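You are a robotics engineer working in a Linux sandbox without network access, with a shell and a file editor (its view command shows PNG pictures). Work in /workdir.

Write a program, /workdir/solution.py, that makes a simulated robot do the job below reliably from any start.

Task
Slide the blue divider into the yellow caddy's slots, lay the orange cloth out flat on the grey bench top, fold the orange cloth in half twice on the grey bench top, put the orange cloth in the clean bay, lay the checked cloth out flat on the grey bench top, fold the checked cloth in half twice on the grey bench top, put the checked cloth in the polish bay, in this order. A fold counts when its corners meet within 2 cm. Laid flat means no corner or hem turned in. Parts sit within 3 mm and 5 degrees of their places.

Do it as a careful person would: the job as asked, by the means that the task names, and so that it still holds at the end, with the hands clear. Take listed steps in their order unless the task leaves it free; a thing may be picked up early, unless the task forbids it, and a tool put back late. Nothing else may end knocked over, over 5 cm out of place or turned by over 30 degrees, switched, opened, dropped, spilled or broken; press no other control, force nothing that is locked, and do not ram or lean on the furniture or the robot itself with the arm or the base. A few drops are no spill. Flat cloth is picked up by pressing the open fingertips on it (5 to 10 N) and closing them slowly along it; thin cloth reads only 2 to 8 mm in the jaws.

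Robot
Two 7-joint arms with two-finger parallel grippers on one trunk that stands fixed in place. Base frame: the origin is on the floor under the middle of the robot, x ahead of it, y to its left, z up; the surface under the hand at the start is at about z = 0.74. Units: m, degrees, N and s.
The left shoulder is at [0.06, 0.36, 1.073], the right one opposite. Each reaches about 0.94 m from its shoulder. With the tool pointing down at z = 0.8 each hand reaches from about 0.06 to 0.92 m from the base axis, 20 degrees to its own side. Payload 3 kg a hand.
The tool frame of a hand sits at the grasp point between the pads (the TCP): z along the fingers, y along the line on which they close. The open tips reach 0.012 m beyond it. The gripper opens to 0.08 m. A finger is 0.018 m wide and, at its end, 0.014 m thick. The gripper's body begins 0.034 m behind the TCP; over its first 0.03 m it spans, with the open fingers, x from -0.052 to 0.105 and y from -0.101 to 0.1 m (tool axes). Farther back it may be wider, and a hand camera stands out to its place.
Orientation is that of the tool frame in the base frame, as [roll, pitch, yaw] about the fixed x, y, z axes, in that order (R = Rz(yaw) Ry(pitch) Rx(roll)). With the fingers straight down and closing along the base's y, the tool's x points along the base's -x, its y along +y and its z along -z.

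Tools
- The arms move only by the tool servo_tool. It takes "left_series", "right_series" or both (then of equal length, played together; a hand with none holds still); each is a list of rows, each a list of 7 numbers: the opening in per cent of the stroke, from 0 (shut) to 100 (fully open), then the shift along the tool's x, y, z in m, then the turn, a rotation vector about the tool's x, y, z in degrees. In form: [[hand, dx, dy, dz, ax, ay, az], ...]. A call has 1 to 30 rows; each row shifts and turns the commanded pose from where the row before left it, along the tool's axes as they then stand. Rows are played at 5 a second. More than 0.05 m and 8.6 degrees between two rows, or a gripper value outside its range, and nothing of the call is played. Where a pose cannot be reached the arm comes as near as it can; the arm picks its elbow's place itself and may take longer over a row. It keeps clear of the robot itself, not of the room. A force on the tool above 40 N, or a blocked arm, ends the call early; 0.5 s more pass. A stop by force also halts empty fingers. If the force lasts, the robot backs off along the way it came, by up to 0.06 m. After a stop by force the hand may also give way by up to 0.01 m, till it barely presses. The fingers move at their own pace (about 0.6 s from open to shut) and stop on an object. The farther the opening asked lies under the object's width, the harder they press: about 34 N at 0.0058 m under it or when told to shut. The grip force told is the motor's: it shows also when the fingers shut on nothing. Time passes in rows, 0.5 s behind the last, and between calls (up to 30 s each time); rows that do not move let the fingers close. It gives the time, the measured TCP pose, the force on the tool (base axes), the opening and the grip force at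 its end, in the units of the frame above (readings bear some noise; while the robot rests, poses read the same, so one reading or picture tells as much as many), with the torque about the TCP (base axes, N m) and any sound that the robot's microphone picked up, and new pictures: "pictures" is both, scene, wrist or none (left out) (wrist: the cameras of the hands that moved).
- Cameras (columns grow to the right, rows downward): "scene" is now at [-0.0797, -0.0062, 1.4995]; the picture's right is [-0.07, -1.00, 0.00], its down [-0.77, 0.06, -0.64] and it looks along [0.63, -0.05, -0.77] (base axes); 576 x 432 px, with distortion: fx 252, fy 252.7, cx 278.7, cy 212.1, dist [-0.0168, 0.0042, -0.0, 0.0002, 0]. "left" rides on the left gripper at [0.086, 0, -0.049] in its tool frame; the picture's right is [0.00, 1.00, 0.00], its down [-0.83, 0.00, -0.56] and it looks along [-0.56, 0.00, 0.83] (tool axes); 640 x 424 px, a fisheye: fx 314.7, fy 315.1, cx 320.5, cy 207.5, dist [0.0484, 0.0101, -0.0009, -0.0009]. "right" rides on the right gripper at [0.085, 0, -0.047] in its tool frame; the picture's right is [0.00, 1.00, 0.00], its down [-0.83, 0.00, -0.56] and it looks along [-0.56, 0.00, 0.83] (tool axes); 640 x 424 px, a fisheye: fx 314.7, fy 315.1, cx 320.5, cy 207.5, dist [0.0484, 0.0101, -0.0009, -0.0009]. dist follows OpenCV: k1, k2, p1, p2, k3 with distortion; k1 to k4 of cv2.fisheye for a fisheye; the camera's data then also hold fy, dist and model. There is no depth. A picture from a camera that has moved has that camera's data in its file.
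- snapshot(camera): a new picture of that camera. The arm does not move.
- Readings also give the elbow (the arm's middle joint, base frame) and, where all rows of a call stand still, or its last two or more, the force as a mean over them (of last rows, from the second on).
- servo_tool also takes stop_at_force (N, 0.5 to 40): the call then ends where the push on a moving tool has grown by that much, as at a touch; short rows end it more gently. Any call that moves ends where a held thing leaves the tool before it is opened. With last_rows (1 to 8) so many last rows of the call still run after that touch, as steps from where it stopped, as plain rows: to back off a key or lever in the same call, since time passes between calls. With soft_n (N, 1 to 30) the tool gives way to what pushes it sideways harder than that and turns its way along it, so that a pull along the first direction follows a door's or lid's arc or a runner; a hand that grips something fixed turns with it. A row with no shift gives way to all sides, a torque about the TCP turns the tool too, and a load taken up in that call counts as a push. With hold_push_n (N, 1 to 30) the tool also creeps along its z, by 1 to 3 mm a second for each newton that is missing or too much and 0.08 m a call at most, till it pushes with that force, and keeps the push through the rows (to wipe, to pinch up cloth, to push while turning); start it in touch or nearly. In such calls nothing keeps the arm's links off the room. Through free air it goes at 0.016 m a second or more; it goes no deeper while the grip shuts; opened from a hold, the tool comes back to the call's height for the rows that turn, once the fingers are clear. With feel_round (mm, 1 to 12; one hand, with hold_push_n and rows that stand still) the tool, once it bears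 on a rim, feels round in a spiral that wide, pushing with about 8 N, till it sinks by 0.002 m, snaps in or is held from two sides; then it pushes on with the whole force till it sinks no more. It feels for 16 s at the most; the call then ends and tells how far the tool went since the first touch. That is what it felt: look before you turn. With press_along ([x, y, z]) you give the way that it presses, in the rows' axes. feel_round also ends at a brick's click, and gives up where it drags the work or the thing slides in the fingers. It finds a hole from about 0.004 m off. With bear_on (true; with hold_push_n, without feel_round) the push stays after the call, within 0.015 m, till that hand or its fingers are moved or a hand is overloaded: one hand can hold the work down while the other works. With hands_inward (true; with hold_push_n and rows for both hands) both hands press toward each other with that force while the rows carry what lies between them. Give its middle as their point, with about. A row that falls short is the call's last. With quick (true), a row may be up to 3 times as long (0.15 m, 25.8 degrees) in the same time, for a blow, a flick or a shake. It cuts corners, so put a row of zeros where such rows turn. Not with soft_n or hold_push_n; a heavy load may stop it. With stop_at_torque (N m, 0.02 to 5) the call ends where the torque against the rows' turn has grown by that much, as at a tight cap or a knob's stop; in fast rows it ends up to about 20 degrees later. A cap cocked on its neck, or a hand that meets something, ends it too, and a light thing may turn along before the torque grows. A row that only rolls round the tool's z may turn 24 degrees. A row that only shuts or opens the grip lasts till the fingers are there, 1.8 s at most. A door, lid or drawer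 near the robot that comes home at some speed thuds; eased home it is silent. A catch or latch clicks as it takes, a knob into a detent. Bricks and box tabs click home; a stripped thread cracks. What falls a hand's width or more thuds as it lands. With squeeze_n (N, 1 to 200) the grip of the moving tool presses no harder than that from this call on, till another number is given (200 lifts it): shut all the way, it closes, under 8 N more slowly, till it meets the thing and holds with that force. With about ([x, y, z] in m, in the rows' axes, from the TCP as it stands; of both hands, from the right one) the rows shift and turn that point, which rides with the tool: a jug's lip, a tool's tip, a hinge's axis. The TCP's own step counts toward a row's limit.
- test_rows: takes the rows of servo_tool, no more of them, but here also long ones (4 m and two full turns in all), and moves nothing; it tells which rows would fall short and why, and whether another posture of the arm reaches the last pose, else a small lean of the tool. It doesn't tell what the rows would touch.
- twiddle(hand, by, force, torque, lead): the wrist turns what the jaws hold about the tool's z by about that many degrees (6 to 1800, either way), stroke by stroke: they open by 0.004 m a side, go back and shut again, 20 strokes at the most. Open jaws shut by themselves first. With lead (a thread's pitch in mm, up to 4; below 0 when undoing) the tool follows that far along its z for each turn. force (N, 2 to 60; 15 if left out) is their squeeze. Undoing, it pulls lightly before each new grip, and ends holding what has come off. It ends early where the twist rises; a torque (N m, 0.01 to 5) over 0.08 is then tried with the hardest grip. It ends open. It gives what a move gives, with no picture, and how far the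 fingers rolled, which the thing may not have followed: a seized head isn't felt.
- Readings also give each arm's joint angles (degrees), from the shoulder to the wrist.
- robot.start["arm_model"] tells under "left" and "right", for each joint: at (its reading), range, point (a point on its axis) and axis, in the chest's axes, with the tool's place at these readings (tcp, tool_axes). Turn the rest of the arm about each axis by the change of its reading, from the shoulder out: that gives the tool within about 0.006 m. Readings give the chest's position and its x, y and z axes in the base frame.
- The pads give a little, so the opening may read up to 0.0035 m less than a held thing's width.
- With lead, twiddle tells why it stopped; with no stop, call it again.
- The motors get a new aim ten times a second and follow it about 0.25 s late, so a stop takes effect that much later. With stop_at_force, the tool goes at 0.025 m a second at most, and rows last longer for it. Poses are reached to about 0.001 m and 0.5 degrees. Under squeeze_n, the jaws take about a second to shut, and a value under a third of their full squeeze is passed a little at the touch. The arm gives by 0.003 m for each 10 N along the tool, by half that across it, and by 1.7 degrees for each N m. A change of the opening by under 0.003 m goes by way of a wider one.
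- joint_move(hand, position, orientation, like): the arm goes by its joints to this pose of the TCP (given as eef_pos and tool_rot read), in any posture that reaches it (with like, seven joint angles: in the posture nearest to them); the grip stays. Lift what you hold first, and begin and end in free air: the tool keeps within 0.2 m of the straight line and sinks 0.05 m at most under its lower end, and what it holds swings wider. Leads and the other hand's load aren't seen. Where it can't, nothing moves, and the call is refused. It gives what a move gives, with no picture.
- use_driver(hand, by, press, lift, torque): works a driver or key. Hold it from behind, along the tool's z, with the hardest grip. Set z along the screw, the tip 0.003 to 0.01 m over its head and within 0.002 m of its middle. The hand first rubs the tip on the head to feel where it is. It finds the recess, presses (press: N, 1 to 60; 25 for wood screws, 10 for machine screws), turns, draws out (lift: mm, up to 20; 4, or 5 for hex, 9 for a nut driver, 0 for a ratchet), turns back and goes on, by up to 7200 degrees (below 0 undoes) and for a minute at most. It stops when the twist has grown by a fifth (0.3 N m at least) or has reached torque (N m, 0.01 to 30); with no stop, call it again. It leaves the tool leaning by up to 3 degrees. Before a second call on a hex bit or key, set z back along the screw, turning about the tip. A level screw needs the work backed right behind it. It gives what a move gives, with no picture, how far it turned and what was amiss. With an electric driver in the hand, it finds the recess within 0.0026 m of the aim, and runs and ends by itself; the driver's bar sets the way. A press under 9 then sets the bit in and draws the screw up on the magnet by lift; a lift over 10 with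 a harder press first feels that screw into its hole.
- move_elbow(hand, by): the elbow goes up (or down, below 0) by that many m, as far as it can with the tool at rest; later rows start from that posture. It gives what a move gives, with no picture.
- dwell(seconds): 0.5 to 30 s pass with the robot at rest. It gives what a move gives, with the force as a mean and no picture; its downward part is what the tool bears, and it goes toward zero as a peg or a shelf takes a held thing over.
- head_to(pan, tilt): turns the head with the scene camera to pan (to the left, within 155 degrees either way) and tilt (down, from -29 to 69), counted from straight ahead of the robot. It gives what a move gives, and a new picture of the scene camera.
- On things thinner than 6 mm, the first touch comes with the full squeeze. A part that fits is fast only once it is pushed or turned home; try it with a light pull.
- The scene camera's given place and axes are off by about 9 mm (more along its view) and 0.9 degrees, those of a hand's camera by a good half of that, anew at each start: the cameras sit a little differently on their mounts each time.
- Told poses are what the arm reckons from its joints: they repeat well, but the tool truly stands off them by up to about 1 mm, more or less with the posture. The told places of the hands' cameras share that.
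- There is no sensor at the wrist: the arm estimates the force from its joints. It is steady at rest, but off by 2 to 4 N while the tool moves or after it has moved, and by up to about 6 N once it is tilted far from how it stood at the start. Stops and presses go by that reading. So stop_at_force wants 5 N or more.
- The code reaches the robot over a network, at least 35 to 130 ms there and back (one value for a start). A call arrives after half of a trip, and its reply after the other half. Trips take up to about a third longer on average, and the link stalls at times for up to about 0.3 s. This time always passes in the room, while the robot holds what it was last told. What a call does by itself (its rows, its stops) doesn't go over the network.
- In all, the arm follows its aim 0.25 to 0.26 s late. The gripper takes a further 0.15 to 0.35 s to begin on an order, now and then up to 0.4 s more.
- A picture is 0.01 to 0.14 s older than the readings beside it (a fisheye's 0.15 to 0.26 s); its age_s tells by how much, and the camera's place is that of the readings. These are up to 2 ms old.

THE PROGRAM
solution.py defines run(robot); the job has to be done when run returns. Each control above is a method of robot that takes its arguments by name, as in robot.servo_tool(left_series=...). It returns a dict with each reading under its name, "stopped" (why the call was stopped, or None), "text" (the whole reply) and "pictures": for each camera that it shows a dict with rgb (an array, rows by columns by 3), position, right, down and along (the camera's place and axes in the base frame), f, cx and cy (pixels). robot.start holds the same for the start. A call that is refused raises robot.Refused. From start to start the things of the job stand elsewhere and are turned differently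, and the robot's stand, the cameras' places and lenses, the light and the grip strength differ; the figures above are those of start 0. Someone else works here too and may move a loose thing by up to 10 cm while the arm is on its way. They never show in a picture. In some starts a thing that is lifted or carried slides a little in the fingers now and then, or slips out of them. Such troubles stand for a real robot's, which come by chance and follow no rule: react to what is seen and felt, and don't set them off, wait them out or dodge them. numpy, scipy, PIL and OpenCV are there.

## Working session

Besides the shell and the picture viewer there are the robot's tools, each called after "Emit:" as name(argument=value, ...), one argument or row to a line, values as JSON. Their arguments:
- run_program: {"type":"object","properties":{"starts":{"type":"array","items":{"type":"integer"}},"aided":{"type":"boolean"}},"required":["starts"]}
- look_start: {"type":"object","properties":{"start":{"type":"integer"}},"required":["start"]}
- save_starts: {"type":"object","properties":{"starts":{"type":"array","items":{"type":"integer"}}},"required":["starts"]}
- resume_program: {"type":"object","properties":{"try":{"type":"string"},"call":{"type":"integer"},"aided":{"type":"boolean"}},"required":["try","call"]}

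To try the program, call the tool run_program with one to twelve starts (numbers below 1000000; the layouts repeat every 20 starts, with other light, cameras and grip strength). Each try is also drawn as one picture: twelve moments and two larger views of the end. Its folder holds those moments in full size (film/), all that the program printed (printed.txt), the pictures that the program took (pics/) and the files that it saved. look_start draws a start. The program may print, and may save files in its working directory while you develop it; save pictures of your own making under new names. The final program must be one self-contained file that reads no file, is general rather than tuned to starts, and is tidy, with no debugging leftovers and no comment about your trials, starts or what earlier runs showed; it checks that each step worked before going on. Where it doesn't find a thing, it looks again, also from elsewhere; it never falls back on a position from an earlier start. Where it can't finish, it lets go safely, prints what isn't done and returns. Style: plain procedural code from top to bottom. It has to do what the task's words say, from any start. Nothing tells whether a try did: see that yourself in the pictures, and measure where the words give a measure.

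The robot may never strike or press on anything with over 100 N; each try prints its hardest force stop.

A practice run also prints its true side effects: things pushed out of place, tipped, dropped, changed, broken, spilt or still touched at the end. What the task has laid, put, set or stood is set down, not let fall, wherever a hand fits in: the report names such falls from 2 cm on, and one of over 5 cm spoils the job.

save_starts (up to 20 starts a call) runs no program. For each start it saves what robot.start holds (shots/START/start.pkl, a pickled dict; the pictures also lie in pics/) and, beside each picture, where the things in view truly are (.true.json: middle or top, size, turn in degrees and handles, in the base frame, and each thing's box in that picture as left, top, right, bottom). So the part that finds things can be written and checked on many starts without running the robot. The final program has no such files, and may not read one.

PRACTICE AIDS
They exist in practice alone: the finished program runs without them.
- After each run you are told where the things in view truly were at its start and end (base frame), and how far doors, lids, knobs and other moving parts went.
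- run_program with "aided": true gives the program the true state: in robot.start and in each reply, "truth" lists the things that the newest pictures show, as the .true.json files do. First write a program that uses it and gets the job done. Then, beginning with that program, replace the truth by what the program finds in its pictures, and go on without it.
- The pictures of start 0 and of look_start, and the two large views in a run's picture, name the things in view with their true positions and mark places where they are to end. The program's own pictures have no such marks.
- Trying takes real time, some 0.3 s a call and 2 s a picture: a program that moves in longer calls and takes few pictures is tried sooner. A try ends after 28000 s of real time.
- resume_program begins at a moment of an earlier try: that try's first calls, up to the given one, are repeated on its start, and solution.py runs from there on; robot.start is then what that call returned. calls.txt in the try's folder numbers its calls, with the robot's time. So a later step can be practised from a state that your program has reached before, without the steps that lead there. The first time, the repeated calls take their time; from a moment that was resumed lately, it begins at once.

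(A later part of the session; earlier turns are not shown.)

```bash
cd /workdir; cat src/10_motion.py src/40_cloth.py
```

```text
import cv2
import numpy as np
from scipy.optimize import least_squares
from scipy.spatial.transform import Rotation

# Measures of the bench, the parts and the hands (m).
BENCH = 0.74
FLOOR = BENCH + 0.004
CADDY = np.array([0.3793, 0.1995, 0.054])
LABEL = np.array([0.0402, 0.12, 0.0])
BAY = 0.095
DIVIDER = np.array([0.189, 0.004, 0.067])
OFF_MIDDLE = 0.022
CLOTH = {"orange": 0.274, "checked": 0.274}
TIP = 0.012
STROKE = 0.08
PRESS = 0.0022
PINCH = 0.04
LENS = np.array([0.086, 0.0, -0.049])
SHOULDER = {"left": np.array([0.06, 0.36]), "right": np.array([0.06, -0.36])}
MID_HEADING = {"left": -55.0, "right": 55.0}
HANDS = ("left", "right")

# What is known of the robot and the room during a run.
W = {}


# ---------------------------------------------------------------- moving
# A pose is [x, y, z, heading, lean, roll]. With no lean or roll the fingers point
# down, close across the heading, and the hand's camera looks along the heading.

def unit(v):
    return v / np.linalg.norm(v)


def bearing(v):
    return np.degrees(np.arctan2(v[1], v[0]))


def toward(heading):
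    return np.array([np.cos(np.radians(heading)), np.sin(np.radians(heading))])


def wrap(angle, middle, span=360.0):
    return (angle - middle + span / 2) % span - span / 2 + middle


def spin(heading):
    return Rotation.from_euler("z", heading, degrees=True).as_matrix()


def tool_axes(p):
    return Rotation.from_euler("ZYX", [p[3], -p[4], p[5]], degrees=True).as_matrix() * [-1, 1, -1]


def pose(hand):
    axes = Rotation.from_euler("xyz", W["now"][hand + "_tool_rot"], degrees=True).as_matrix()
    heading, pitch, roll = Rotation.from_matrix(axes * [-1, 1, -1]).as_euler("ZYX", degrees=True)
    return np.array([*W["now"][hand + "_eef_pos"], wrap(heading, MID_HEADING[hand]), -pitch, roll])


def above(xy, height, heading, lean=0.0, roll=0.0):
    """The pose with the fingertips this high over the bench."""
    return np.array([xy[0], xy[1], BENCH + TIP + height, heading, lean, roll])


def lens_at(x, y, z, heading, lean=-24.0):
    """The pose that brings the hand's camera to this place."""
    p = np.array([x, y, z, heading, lean, 0.0])
    p[:3] -= tool_axes(p) @ LENS
    return p


def raised(p, by):
    return p + [0, 0, by, 0, 0, 0]


def play(paths, openings=None, **options):
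    """Plays up to 30 poses a hand, one to a row. With no openings for the rows, those in W["opening"] hold."""
    for hand, path in paths.items():
        last, rows = pose(hand), []
        for i, p in enumerate(path):
            if openings is not None:
                W["opening"][hand] = float(openings[i])
            axes = tool_axes(last)
            turn = Rotation.from_matrix(axes.T @ tool_axes(p)).as_rotvec(degrees=True)
            rows.append([100 * W["opening"][hand] / STROKE, *(axes.T @ (p[:3] - last[:3])).tolist(), *turn.tolist()])
            last = p
        options[hand + "_series"] = rows
    W["now"] = W["robot"].servo_tool(**options)
    return W["now"]["stopped"]


def move(ways, step=0.045, rest=0, **options):
    """Takes each hand through its poses, the hands in step. True if all arrive."""
    ways = {hand: np.atleast_2d(way) for hand, way in ways.items()}
    paths = {hand: [pose(hand)] for hand in ways}
    for i in range(max(len(way) for way in ways.values())):
        legs = {hand: way[min(i, len(way) - 1)] - paths[hand][-1] for hand, way in ways.items()}
        count = max(max(np.linalg.norm(d[:3]) / step, np.abs(d[3:]).sum() / 8.4) for d in legs.values())
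        count = max(1, int(np.ceil(count)))
        for hand, d in legs.items():
            paths[hand] += [paths[hand][-1] + d * (k + 1) / count for k in range(count)]
    paths = {hand: path[1:] + path[-1:] * rest for hand, path in paths.items()}
    for first in range(0, len(paths[next(iter(paths))]), 30):
        part = {hand: path[first:first + 30] for hand, path in paths.items()}
        stopped = play(part, **options)
        off = [np.abs(pose(hand) - path[-1]) for hand, path in part.items()]
        if stopped or max(max(d[:3].max() / 0.008, d[3:].max() / 4) for d in off) > 1:
            if not (stopped and "as much as" in stopped): log("   SHORT", np.round(off, 3).tolist(), W["now"]["text"].split("\n")[-1][:250])  #DEV
            return False
    return True


def grip(hands, opening, rows=1, **options):
    """Sets the opening of these hands, which stand still."""
    for hand in hands:
        W["opening"][hand] = opening
    return play({hand: [pose(hand)] * rows for hand in hands}, **options)


def width(hand):
    return W["now"][hand + "_grip_width"]


def straighten(hand):
    """Swings the elbow back over the line from the shoulder to the hand, away from the wall."""
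    p, q = pose(hand), W["now"][hand + "_joint angles"]
    aim, mirror = bearing(p[:2] - SHOULDER[hand]), -1 if hand == "left" else 1
    like = [mirror * aim, q[1], 0.0, q[3], 0.0, q[5], mirror * (aim - p[3])]
    log("   straighten", hand, q)  #DEV
    try:
        W["now"] = W["robot"].joint_move(hand=hand, position=p[:3].tolist(), orientation=W["now"][hand + "_tool_rot"], like=[float(a) for a in like])
    except W["robot"].Refused:
        log("   REFUSED")  #DEV
        pass


def travel(goals, height=0.10, **options):
    """Brings free hands to their goals, the fingertips at least this high on the way."""
    ways, level = {}, BENCH + TIP + height
    for hand, goal in goals.items():
        if abs(W["now"][hand + "_joint angles"][2]) > {"left": 45, "right": 18}[hand]:
            move({hand: raised(pose(hand), max(0, level - pose(hand)[2]))})
            straighten(hand)
        way = np.atleast_2d(goal)
        start = pose(hand)
        ways[hand] = [raised(start, max(0, level - start[2])), raised(way[0], max(0, level - way[0][2])), *way]
    return move(ways, **options)


def resting(hand):
    """Where a hand waits, out of the other's way."""
    y = W["caddy"][1]
    return above([0.52, y - 0.04], 0.16, -90) if hand == "left" else above([0.60, y - 0.56], 0.20, 80)


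# ---------------------------------------------------------------- cloths in pictures

def cloth_in(picture, name):
    """The cloth's outline on the bench as points 4 mm apart, and whether all of it shows."""
    cell, x0, y0 = 0.002, W["front"] - 0.06, W["wall"] + 0.004
    view, clear = top_view(picture, (x0, x0 + 0.74), (y0, W["caddy"][1] + 0.25), BENCH + 0.003, cell)
    tone = cv2.GaussianBlur(balanced(view), (0, 0), 0.6)
    red, green, blue = np.moveaxis(tone / (tone.mean(2, keepdims=True) + 0.03), 2, 0)
    orange = (red - green > 0.42) & (green > 0.9 * blue)
    if name == "orange":
        mask = orange & (green < 0.66 * red)
    else:
        squares = clear & (green - red > 0.10) & (green - blue > 0.06)
        foreign = grown(orange | (green - blue > 0.45) | (blue - green > 0.2), 3)
        mask = (green - blue > 0.045) & grown(squares, 16) & ~foreign
    mask = cv2.morphologyEx((mask & clear).astype(np.uint8), cv2.MORPH_OPEN, np.ones((3, 3), np.uint8))
    parts = blobs(mask, 600)
    if not parts:
        return None, False
    part = filled(parts[0])
    rim = rim_of(part)[:, ::-1] * cell + [x0, y0]
    rim = np.mean([np.roll(rim, k, 0) for k in (-1, 0, 1)], axis=0)
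    run = np.concatenate([[0], np.cumsum(np.linalg.norm(np.diff(rim, axis=0), axis=1))])
    even = np.arange(0, run[-1], 0.004)
    return np.column_stack([np.interp(even, run, rim[:, k]) for k in (0, 1)]), not (grown(part, 3) & ~clear).any()


def area_of(outline):
    return cv2.contourArea(outline.astype(np.float32))


def centre_of(outline):
    m = cv2.moments(outline.astype(np.float32))
    return np.array([m["m10"], m["m01"]]) / m["m00"]


def depth_in(outline, points):
    """How far each point lies inside the outline."""
    ring = outline.astype(np.float32)
    return np.array([cv2.pointPolygonTest(ring, (float(x), float(y)), True) for x, y in points])


def look_at(name):
    """The cloth's outline, seen from above by the right hand; None if it is nowhere to be seen."""
    W["opening"].update(left=STROKE, right=STROKE)
    middle = np.array([W["front"] + 0.22, W["caddy"][1] - 0.37])
    places = [middle + d for d in ([0, 0], [0.15, -0.25], [0.15, 0.15], [-0.05, 0.28])]
    spot, outline = W["seen"].get(name, middle), None
    for _ in range(6):
        spot = np.clip(spot, [0.46, W["wall"] + 0.16], [0.66, W["caddy"][1] - 0.25])
        travel({"left": resting("left"), "right": lens_at(*spot, 1.21, 90)}, rest=2)
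        W["picture"] = photo("right")
        outline, whole = cloth_in(W["picture"], name)
        if outline is None:
            if not places:
                return None
            spot = places.pop(0)
            continue
        W["seen"][name] = spot = (outline.min(0) + outline.max(0)) / 2
        if whole:
            break
    snapshot_log(name, outline)  #DEV
    return outline


def rectangle_around(outline, size):
    """The corners of the rectangle of this size whose sides run along most of the outline.

    They come as far left, far right, near right, near left; size is (along x, along y).
    """
    best = (-np.inf, None)
    for heading in np.arange(-45, 45, 1.0):
        axes = spin(heading)[:2, :2]
        points = outline @ axes
        low, high = np.percentile(points, [3, 97], axis=0)
        options = np.array([low + size / 2, (low + high) / 2, high - size / 2])
        for middle in ([a, b] for a in options[:, 0] for b in options[:, 1]):
            outside = (np.abs(points - middle) - size / 2).max(1)
            score = np.exp(-(outside / 0.006) ** 2).sum() - (outside > 0.012).sum()
            if score > best[0]:
                best = (score, (middle + np.array([[1, 1], [1, -1], [-1, -1], [-1, 1]]) * size / 2) @ axes.T)
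    return best[1]


def nearest(outline, points):
    return outline[np.linalg.norm(outline[None] - points[:, None], axis=2).argmin(1)]


def own_corners(outline, corners):
    """The outline's points that stand out farthest toward the rectangle's corners."""
    outward = corners - corners.mean(0)
    return outline[(outward @ outline.T).argmax(1)]


def shortfall(outline, corners):
    """How far the outline stays from the rectangle at its corners, and at worst along its sides."""
    sides = np.vstack([a + np.linspace(0.1, 0.9, 17)[:, None] * (b - a) for a, b in zip(corners, np.roll(corners, -1, 0))])
    return np.linalg.norm(nearest(outline, corners) - corners, axis=1), np.linalg.norm(nearest(outline, sides) - sides, axis=1).max()


def tips_of(outline, trail):
    """The outline's tips, each with a guess (0 to 1) whether it is a corner of the cloth.

    What hung lowest is a corner, so the tips that lie farthest along the trail of the last laying count most.
    """
    before, after = np.roll(outline, 6, 0) - outline, np.roll(outline, -6, 0) - outline
    angle = np.abs(wrap(bearing(before.T) - bearing(after.T), 0))
    hull = cv2.convexHull(outline.astype(np.float32))[:, 0]
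    sharpest = angle <= np.min([np.roll(angle, k) for k in range(-5, 6)], axis=0)
    tips = []
    for i in np.flatnonzero(sharpest & (angle < 155) & (depth_in(hull, outline) < 0.008)):
        likely = 0.45 * np.clip((130 - angle[i]) / 35, 0, 1)
        if trail is not None:
            likely += 0.55 * np.clip(1 - ((outline - outline[i]) @ trail).max() / 0.10, 0, 1)
        tips.append((outline[i], likely))
    return tips


# ---------------------------------------------------------------- handling cloth
# A hold is (place, heading, lean); holds come in a dict by hand.

def free_at(hand, xy, heading, lean=0.0):
    """Whether the hand reaches the bench there, clear of the wall and the caddy."""
    reach = np.linalg.norm(xy - 0.2 * np.sin(np.radians(lean)) * toward(heading) - SHOULDER[hand])
    if not 0.30 < reach < 0.81 or abs(heading - MID_HEADING[hand]) > 125 or xy[0] < W["front"] + 0.02:
        return False
    body = [[a, b] for a in (-0.112, -0.03, 0.052) for b in (-0.10, -0.05, 0, 0.05, 0.10) if a > -0.1 or abs(b) < 0.06]
    body = xy + np.array(body) @ spin(heading)[:2, :2].T
    from_caddy = np.abs((body - W["caddy"][:2]) @ spin(W["caddy"][2])[:2, :2]) - CADDY[:2] / 2
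    return body[:, 1].min() > W["wall"] + 0.015 and from_caddy.max(1).min() > 0.003


def lean_for(gap):
    """How far the left hand leans to keep its wrist off the right one's, with the fingers this far apart."""
    return np.degrees(np.arcsin(np.clip((0.21 - gap) / 0.2, 0, 1)))


def spot_near(outline, tip, heading, fingers):
    """The place on the cloth nearest to one of its tips; with fingers, both open fingertips stand on the cloth there."""
    grid = tip + np.mgrid[-0.045:0.046:0.003, -0.045:0.046:0.003].reshape(2, -1).T
    finger = (PINCH / 2 + 0.007) * toward(heading + 90)
    lack = 4 * (0.014 - depth_in(outline, grid)).clip(0)
    for side in (-1, 1):
        lack += fingers * (0.004 - depth_in(outline, grid + side * finger)).clip(0)
    return grid[np.argmin(np.linalg.norm(grid - tip, axis=1) + lack)]


def pair_holds(left, right):
    """Holds for both hands at these places, the fingers closing across the line between them; None if out of reach."""
    heading, gap = bearing(right - left), np.linalg.norm(right - left)
    holds = {"left": (left, heading, lean_for(gap)), "right": (right, heading + 180, 0.0)}
    fine = gap > 0.13 and -165 < heading < -20 and left[1] - right[1] > 0.07
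    return holds if fine and all(free_at(hand, *holds[hand]) for hand in HANDS) else None


def tip_holds(outline, a, b, fingers):
    left, right = (a, b) if a[1] > b[1] else (b, a)
    return pair_holds(*(spot_near(outline, tip, bearing(right - left), fingers) for tip in (left, right)))


def held(hands):
    return all(0.0012 < width(hand) < 0.02 for hand in hands)


def touch(holds, opening):
    """Sets the open fingertips on the cloth."""
    for hand in holds:
        W["opening"][hand] = opening
    ways = {hand: [above(xy, height, *turn) for height in (0.07, 0.025)] for hand, (xy, *turn) in holds.items()}
    if not travel({hand: ways.get(hand, resting(hand)) for hand in HANDS}, height=0.07):
        return False
    move({hand: [above(xy, height, *turn) for height in (0.009, 0.004, 0.001)] for hand, (xy, *turn) in holds.items()}, step=0.009, rest=1)
    say("touch", holds)  #DEV
    return True


def pinch(holds, opening, press=PRESS, pinned=(0.0, 0.0)):
    """Presses the open fingertips on the cloth and closes them slowly along it. True if each hand has some.

    With pinned, the finger on that side stays where it is.
    """
    if not touch(holds, opening):
        return False
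    steps = np.linspace(opening, 0, int(opening / V["stride"]) + 1)
    creep = [np.array([*np.multiply(pinned, opening - gap) / 2, -press - 0.0002 * (i % 2), 0, 0, 0]) for i, gap in enumerate([opening, opening, *steps, 0])]
    play({hand: [pose(hand) + shift for shift in creep] for hand in holds}, [opening, *steps, 0, 0], squeeze_n=30)
    say("pinch", holds)  #DEV
    if not held(holds):
        let_go(holds)
    return held(holds)


def let_go(hands, opening=0.035):
    grip(hands, opening)
    move({hand: raised(pose(hand), 0.05) for hand in hands}, step=0.025)


def slide(holds, shift):
    """Draws the cloth along the bench under the pressing fingertips."""
    if touch(holds, 0.02):
        down = {hand: raised(pose(hand), -0.7 * PRESS) for hand in holds}
        move({hand: [p, p, p + [*shift, 0, 0, 0, 0]] for hand, p in down.items()}, step=0.02, rest=1)
        say("slid", holds)  #DEV
        move({hand: raised(pose(hand), 0.03) for hand in holds}, step=0.015)


def abreast(gap):
    """Holds for both hands side by side, counted from the left one."""
    return {"left": (np.zeros(2), -90.0, lean_for(gap)), "right": (np.array([0, -gap]), 90.0, 0.0)}


def carry(holds, course, step=0.045, **options):
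    """Takes the holds through a course of (x, y, height, tilt); with tilt the fingers point toward the robot."""
    ways = {hand: [above(offset + [x, y], height, heading, lean, -tilt * toward(heading + 90)[0]) for x, y, height, tilt in course]
            for hand, (offset, heading, lean) in holds.items()}
    return move(ways, step=step, **options) and held(holds)


def hoist(hands, height):
    return move({hand: raised(pose(hand), height) for hand in hands}, step=0.025) and held(hands)


def set_down(hands):
    """Brings whatever the hands still hold back over the bench, lowers it and lets go."""
    if any(held([hand]) for hand in hands):
        inward = max(0.0, W["front"] + 0.25 - min(pose(hand)[0] for hand in hands))
        upright = {hand: pose(hand) * [1, 1, 1, 1, 1, 0] + [inward, 0, 0.02, 0, 0, 0] for hand in hands}
        move({hand: [p, above(p[:2], 0.03, *p[3:])] for hand, p in upright.items()}, step=0.03)
    let_go(hands)


def draw_in(holds, y, length, end):
    """Lets the held cloth down before the bench's edge and draws it in over that edge, which smooths it."""
    out, tilt = W["front"] - 0.035, 45 * ("right" in holds)
    low = 0.045 + 0.1 * np.sin(np.radians(holds["left"][2]))
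    fine = carry(holds, [(out, y, length, tilt), (out, y, low, tilt)], rest=1)
    say("out", holds)  #DEV
    if V["pics"]: cl(W["name"], "hang")  #DEV
    if fine and carry(holds, [(max(out + 0.1, end - 0.06), y, low - 0.015, 0), (end, y, low - 0.035, 0)], step=0.025):
        say("laid", holds)  #DEV
        let_go(holds, 0.03)
        return True
    set_down(holds)
    return False


def lane():
    """The y along which the left hand lays cloth down, clear of the caddy."""
    return W["caddy"][1] - 0.255


def stretch(holds):
    """Pinches the cloth with both hands, lifts it and draws it taut. Gives the gap between the hands."""
    if not pinch(holds, PINCH):
        return None
    gap = np.linalg.norm(holds["left"][0] - holds["right"][0])
    if hoist(HANDS, 0.08) and carry(abreast(gap), [(0.58, lane(), 0.27, 0)], step=0.035):
        move({"right": above([0.58, lane() - max(gap, 0.35)], 0.27, 90)}, step=0.004, stop_at_force=6)
        say("taut %.3f" % (lane() - pose("right")[1]))  #DEV
        if held(HANDS):
            return lane() - pose("right")[1] - 0.004
    set_down(HANDS)
    return None


def spread(name, holds):
    """Opens the cloth between both hands and lays it down away from the robot. Gives the direction in which it trails."""
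    gap = stretch(holds)
    if gap and draw_in(abreast(gap), lane(), 0.25, 0.68):
        W["seen"][name] = np.array([0.57, lane() - gap / 2])
        return np.array([-1.0, 0.0])
    return None


def smooth(name, holds):
    """Lays the cloth down toward the robot by its near hem, and lets that hem fall open over the bench's edge."""
    gap = stretch(holds)
    if gap:
        edge, y = W["front"] + V["edge"], lane()
        course = [(0.80, y, 0.27, -35), (0.79, y, 0.25, -35), (0.63, y, 0.20, -15), (edge + 0.09, y, 0.06, 25), (edge, y, 0.04, 45)]
        if gap > 0.2 and carry(abreast(gap), course[:2], rest=1) and carry(abreast(gap), course[2:], step=0.03):
            say("at edge")  #DEV
            grip(HANDS, 0.035)
            move({hand: pose(hand) + [0.06, 0, 0.08, 0, 0, 0] for hand in HANDS}, step=0.03)
            carry(abreast(gap), [(edge + 0.22, y, 0.14, 0)])
        else:
            draw_in(abreast(gap), y, 0.25, 0.68)
        W["seen"][name] = np.array([edge + 0.1, y - gap / 2])


def draw_out(name, outline, tips):
    """Lets the cloth hang from one of its tips and draws it out on the bench. Gives the direction in which it trails."""
    centre = centre_of(outline)
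    for tip in [*tips, centre]:
        across = bearing(centre - tip)
        for heading in sorted((wrap(across + turn, 55) for turn in (0, 180, 90, -90)), key=lambda h: abs(h - 60)):
            spot = spot_near(outline, tip, heading, 1)
            if free_at("right", spot, heading):
                log("draw", np.round(spot, 3), round(heading))  #DEV
                start, end = W["wall"] + 0.13, lane() - 0.01
                holds = {"right": (np.zeros(2), 90.0, 0.0)}
                course = [(0.50 + 0.08 * t, start + t * (end - start), height, 0) for t, height in ((0, 0.33), (0.4, 0.25), (0.8, 0.12), (1, 0.012))]
                if pinch({"right": (spot, heading, 0.0)}, PINCH + 0.01):
                    fine = hoist(holds, 0.22) and carry(holds, course[:1], rest=1) and carry(holds, course[1:], step=0.035)
                    (let_go if fine else set_down)(holds)
                    W["seen"][name] = pose("right")[:2] - [0.03, 0.13]
                return np.array([0.0, -1.0])
    return None


def clear_away(name):
    """Moves this cloth to the far right, out of the space in which the other one is folded."""
    goal = np.array([0.77, W["wall"] + 0.10])
    for _ in range(3):
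        outline = look_at(name)
        if outline is None or not ((outline[:, 0] < 0.78) & (outline[:, 1] > W["wall"] + 0.25)).any():
            return
        spot = np.clip(centre_of(outline), [0, W["wall"] + 0.125], [0.81, 1])
        if pinch({"right": (spot, 0.0, 0.0)}, 0.06):
            move({"right": [above(spot, 0.19, 0), above(goal, 0.19, -80), above(goal, 0.035, -80)]})
            let_go(["right"])
            W["seen"][name] = goal


def best_holds(outline, side, trail, doubt):
    """Holds at the two tips that are most likely the ends of one hem; with doubt, chance has a part in the choice."""
    tips, pairs = tips_of(outline, trail), []
    for i, (a, likely_a) in enumerate(tips):
        for b, likely_b in tips[:i]:
            apart, beside = np.linalg.norm(a - b), (outline - a) @ toward(bearing(b - a) + 90)
            score = likely_a + likely_b + 5 * min(apart, side) - 15 * max(0, apart - side - 0.015) - 12 * min(beside.max(), -beside.min())
            pairs.append((score + doubt * W["chance"].normal(), a, b))
    for score, a, b in sorted(pairs, key=lambda pair: -pair[0])[:12]:
        holds = tip_holds(outline, a, b, V["fingers"]) if score > 0.4 else None
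        if holds:
            log("pair score %.2f" % score, np.round(a, 3), np.round(b, 3), "off true", off_true([a, b]))  #DEV
            return holds
    return None


def crease_holds(corners):
    """Holds for both hands at the middles of the left and the right hem, a little toward the half that will lie on top."""
    left, right = (corners[0] + corners[3]) / 2, (corners[1] + corners[2]) / 2
    inward, back = 0.018 * unit(right - left), V["bias1"] * unit(corners[3] - corners[0])
    return pair_holds(left + inward + back, right - inward + back)


def lay_flat(name):
    """Spreads the cloth until it lies flat where both hands can fold it. Gives its corners."""
    side, trail, best, stalled = CLOTH[name], None, 0.0, 0
    for turn in range(V["rounds"] + 1):
        outline = look_at(name)
        if outline is None:
            return None
        corners = rectangle_around(outline, np.full(2, side))
        at_corners, at_sides = shortfall(outline, corners)
        share, tips = area_of(outline) / side ** 2, own_corners(outline, corners)
        log("state", name, turn, "share %.2f" % share, "corners", np.round(at_corners * 1000), "sides %.0f" % (at_sides * 1000), "true", off_true(corners), "open", truth(name + " cloth")["lies_open"])  #DEV
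        if share > 0.65 and outline[:, 0].min() < W["front"] + 0.005:
            holds = tip_holds(outline, tips[0], tips[1], 0)
            if holds:
                log("slide")  #DEV
                shift = np.array([max(W["front"] + 0.05, 0.39) + side - tips[:2, 0].mean(), 0])
                slide(holds, shift)
                W["seen"][name] = W["seen"][name] + shift
                continue
        if at_corners.max() < V["flat"] and at_sides < 0.011 and share > 0.94 and crease_holds(corners):
            return corners
        if turn == V["rounds"] or late():  #DEV
            return corners if share > 0.88 and crease_holds(corners) else None  #DEV
        stalled = 0 if share > best + 0.03 else stalled + 1
        best = max(best, share)
        vary(share)  #DEV
        holds = tip_holds(outline, tips[3], tips[2], V["fingers2"]) if share > 0.72 and stalled % 3 < 2 else None
        if holds and np.linalg.norm(tips[3] - tips[2]) > side - 0.05:
            log("hem")  #DEV
            smooth(name, holds)
            trail = None
            continue
        holds = best_holds(outline, side, trail, 0.2 * stalled) if stalled < 4 or share > 0.72 else None
        if holds:
            trail = spread(name, holds)
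        else:
            tips = sorted(tips_of(outline, trail), key=lambda tip: -tip[1] + 0.3 * W["chance"].normal())
            trail, best, stalled = draw_out(name, outline, [tip for tip, _ in tips]), 0.0, 0
    return None


def folded(name, size):
    """The corners of the cloth if it lies as a rectangle of this size."""
    outline = look_at(name)
    if outline is None:
        return None
    corners = rectangle_around(outline, size)
    at_corners, at_sides = shortfall(outline, corners)
    log("FOLDED", np.round(size, 2), "corners", np.round(at_corners * 1000), "sides %.0f" % (at_sides * 1000), "rect", np.round(cv2.minAreaRect(outline.astype(np.float32))[1], 3), "PAIRS", pairs(name))  #DEV
    W["outline"] = outline
    return corners if at_corners.max() < 0.025 and depth_in(corners, outline).min() > -0.025 else None


def fold_first(name, corners):
    """Lifts the flat cloth along its middle, so that it hangs in two halves, and lays it down. Gives its corners."""
    side, holds = CLOTH[name], crease_holds(corners)
    if not pinch(holds, 0.05):
        return None
    photo("left"); cl(name, "gathered")  #DEV
    gap, end = np.linalg.norm(holds["left"][0] - holds["right"][0]), max(W["front"] + 0.17, 0.45)
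    if not hoist(HANDS, side / 2):
        set_down(HANDS)
    elif draw_in(abreast(gap), lane(), side / 2, end):
        W["seen"][name] = np.array([end - 0.05, lane() - gap / 2])
        return folded(name, np.array([side / 2, side]))
    return None


def edge_of(outline, point, inward):
    """Where the line through this point enters the outline."""
    line = point + np.arange(-0.04, 0.04, 0.001)[:, None] * inward
    return line[np.argmax(depth_in(outline, line) > 0)]


def pinch_edge(hand, edge, inward, depth, press, heading):
    """Pins the cloth with one fingertip this far in and pushes its edge up against that finger with the other."""
    opening, heading = depth + V["off"], wrap(bearing(inward) - 90, heading, 180)
    return pinch({hand: (edge + (depth - opening / 2) * inward, heading, 0.0, V["roll"] * toward(heading + 90) @ inward)}, opening, press, inward)


def fold_second(name, corners):
    """Carries the halved cloth's right end over onto its left end. Gives its corners."""
    side, way, hand = CLOTH[name], unit(corners[0] - corners[1]), V["hand"]
    outward = V["from_hem"] * unit(corners[0] - corners[3])
    start, end = edge_of(W["outline"], corners[2] + outward, way), edge_of(W["outline"], corners[3] + outward, -way)
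    if not pinch_edge(hand, start, way, V["deep2"], V["press2"], 0):
        return None
    photo(hand); cl(name, "gathered")  #DEV
    heading, middle, radius = pose(hand)[3], (start + end) / 2, np.linalg.norm(end - start) / 2 - V["deep2"]
    arc = [(-0.7, 0.5), (0, 0.92), (0.5, 0.7), (0.85, 0.35)]
    course = [above(middle + along * radius * way, height * radius, heading, 0, -V["tilt2"] * max(along, 0)) for along, height in arc]
    fine = move({hand: course}, step=0.015)
    photo(hand); cl(name, "over")  #DEV
    fine = fine and move({hand: above(middle + (radius + V["bias2"]) * way, V["low2"], heading, 0, -V["tilt2"])}, step=0.01)
    say("down", [hand]); photo(hand); cl(name, "down")  #DEV
    let_go([hand], V["wide"])
    W["seen"][name] = middle + side / 4 * way
    return folded(name, np.full(2, side / 2))


def stow(name, bay, corners):
    """Takes the folded cloth by its open end and lays it into its bay."""
    along, length, inward = W["bay"][bay], CLOTH[name] / 2 - V["deep"], unit(corners[0] - corners[3])
    middle = corners[2:].mean(0) + V["aside"] * unit(corners[3] - corners[2])
    if not pinch_edge("left", edge_of(W["outline"], middle, inward), inward, V["deep"], V["press3"], -90):
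        return False
    photo("left"); cl(name, "edge")  #DEV
    heading, sense = W["caddy"][2] - 180 * (along > 0), 1 if along > 0 else -1
    along += sense * V["aside"]
    start = pose("left")
    fine = move({"left": [above(start[:2] + 0.5 * length * inward, 0.7 * length, start[3]), above(start[:2] + length * inward, length + 0.10, start[3])]}, step=0.02)
    fine = fine and move({"left": above(in_caddy(along, -sense * 0.07), length + 0.10, heading)}, step=0.035, rest=2)
    say("over bay", ["left"]); photo("left"); cl(name, "hang")  #DEV
    course = [(-0.075, length + 0.025), (-0.02, 0.78 * length), (0.02, 0.45 * length), (0.07 - V["deep"], V["low"])]
    move({"left": [above(in_caddy(along, sense * across), height, heading) for across, height in course]}, step=0.015)
    say("in bay", ["left"]); photo("left"); cl(name, "down")  #DEV
    grip(["left"], 0.04)
    move({"left": raised(pose("left"), 0.10)}, step=0.02)
    W["opening"]["left"] = STROKE
    travel({"left": lens_at(*in_caddy(along), 1.08, -90)}, rest=2)
    photo("left"); cl(name, "stowed"); log("STOWED", pairs(name))  #DEV
    return True
```

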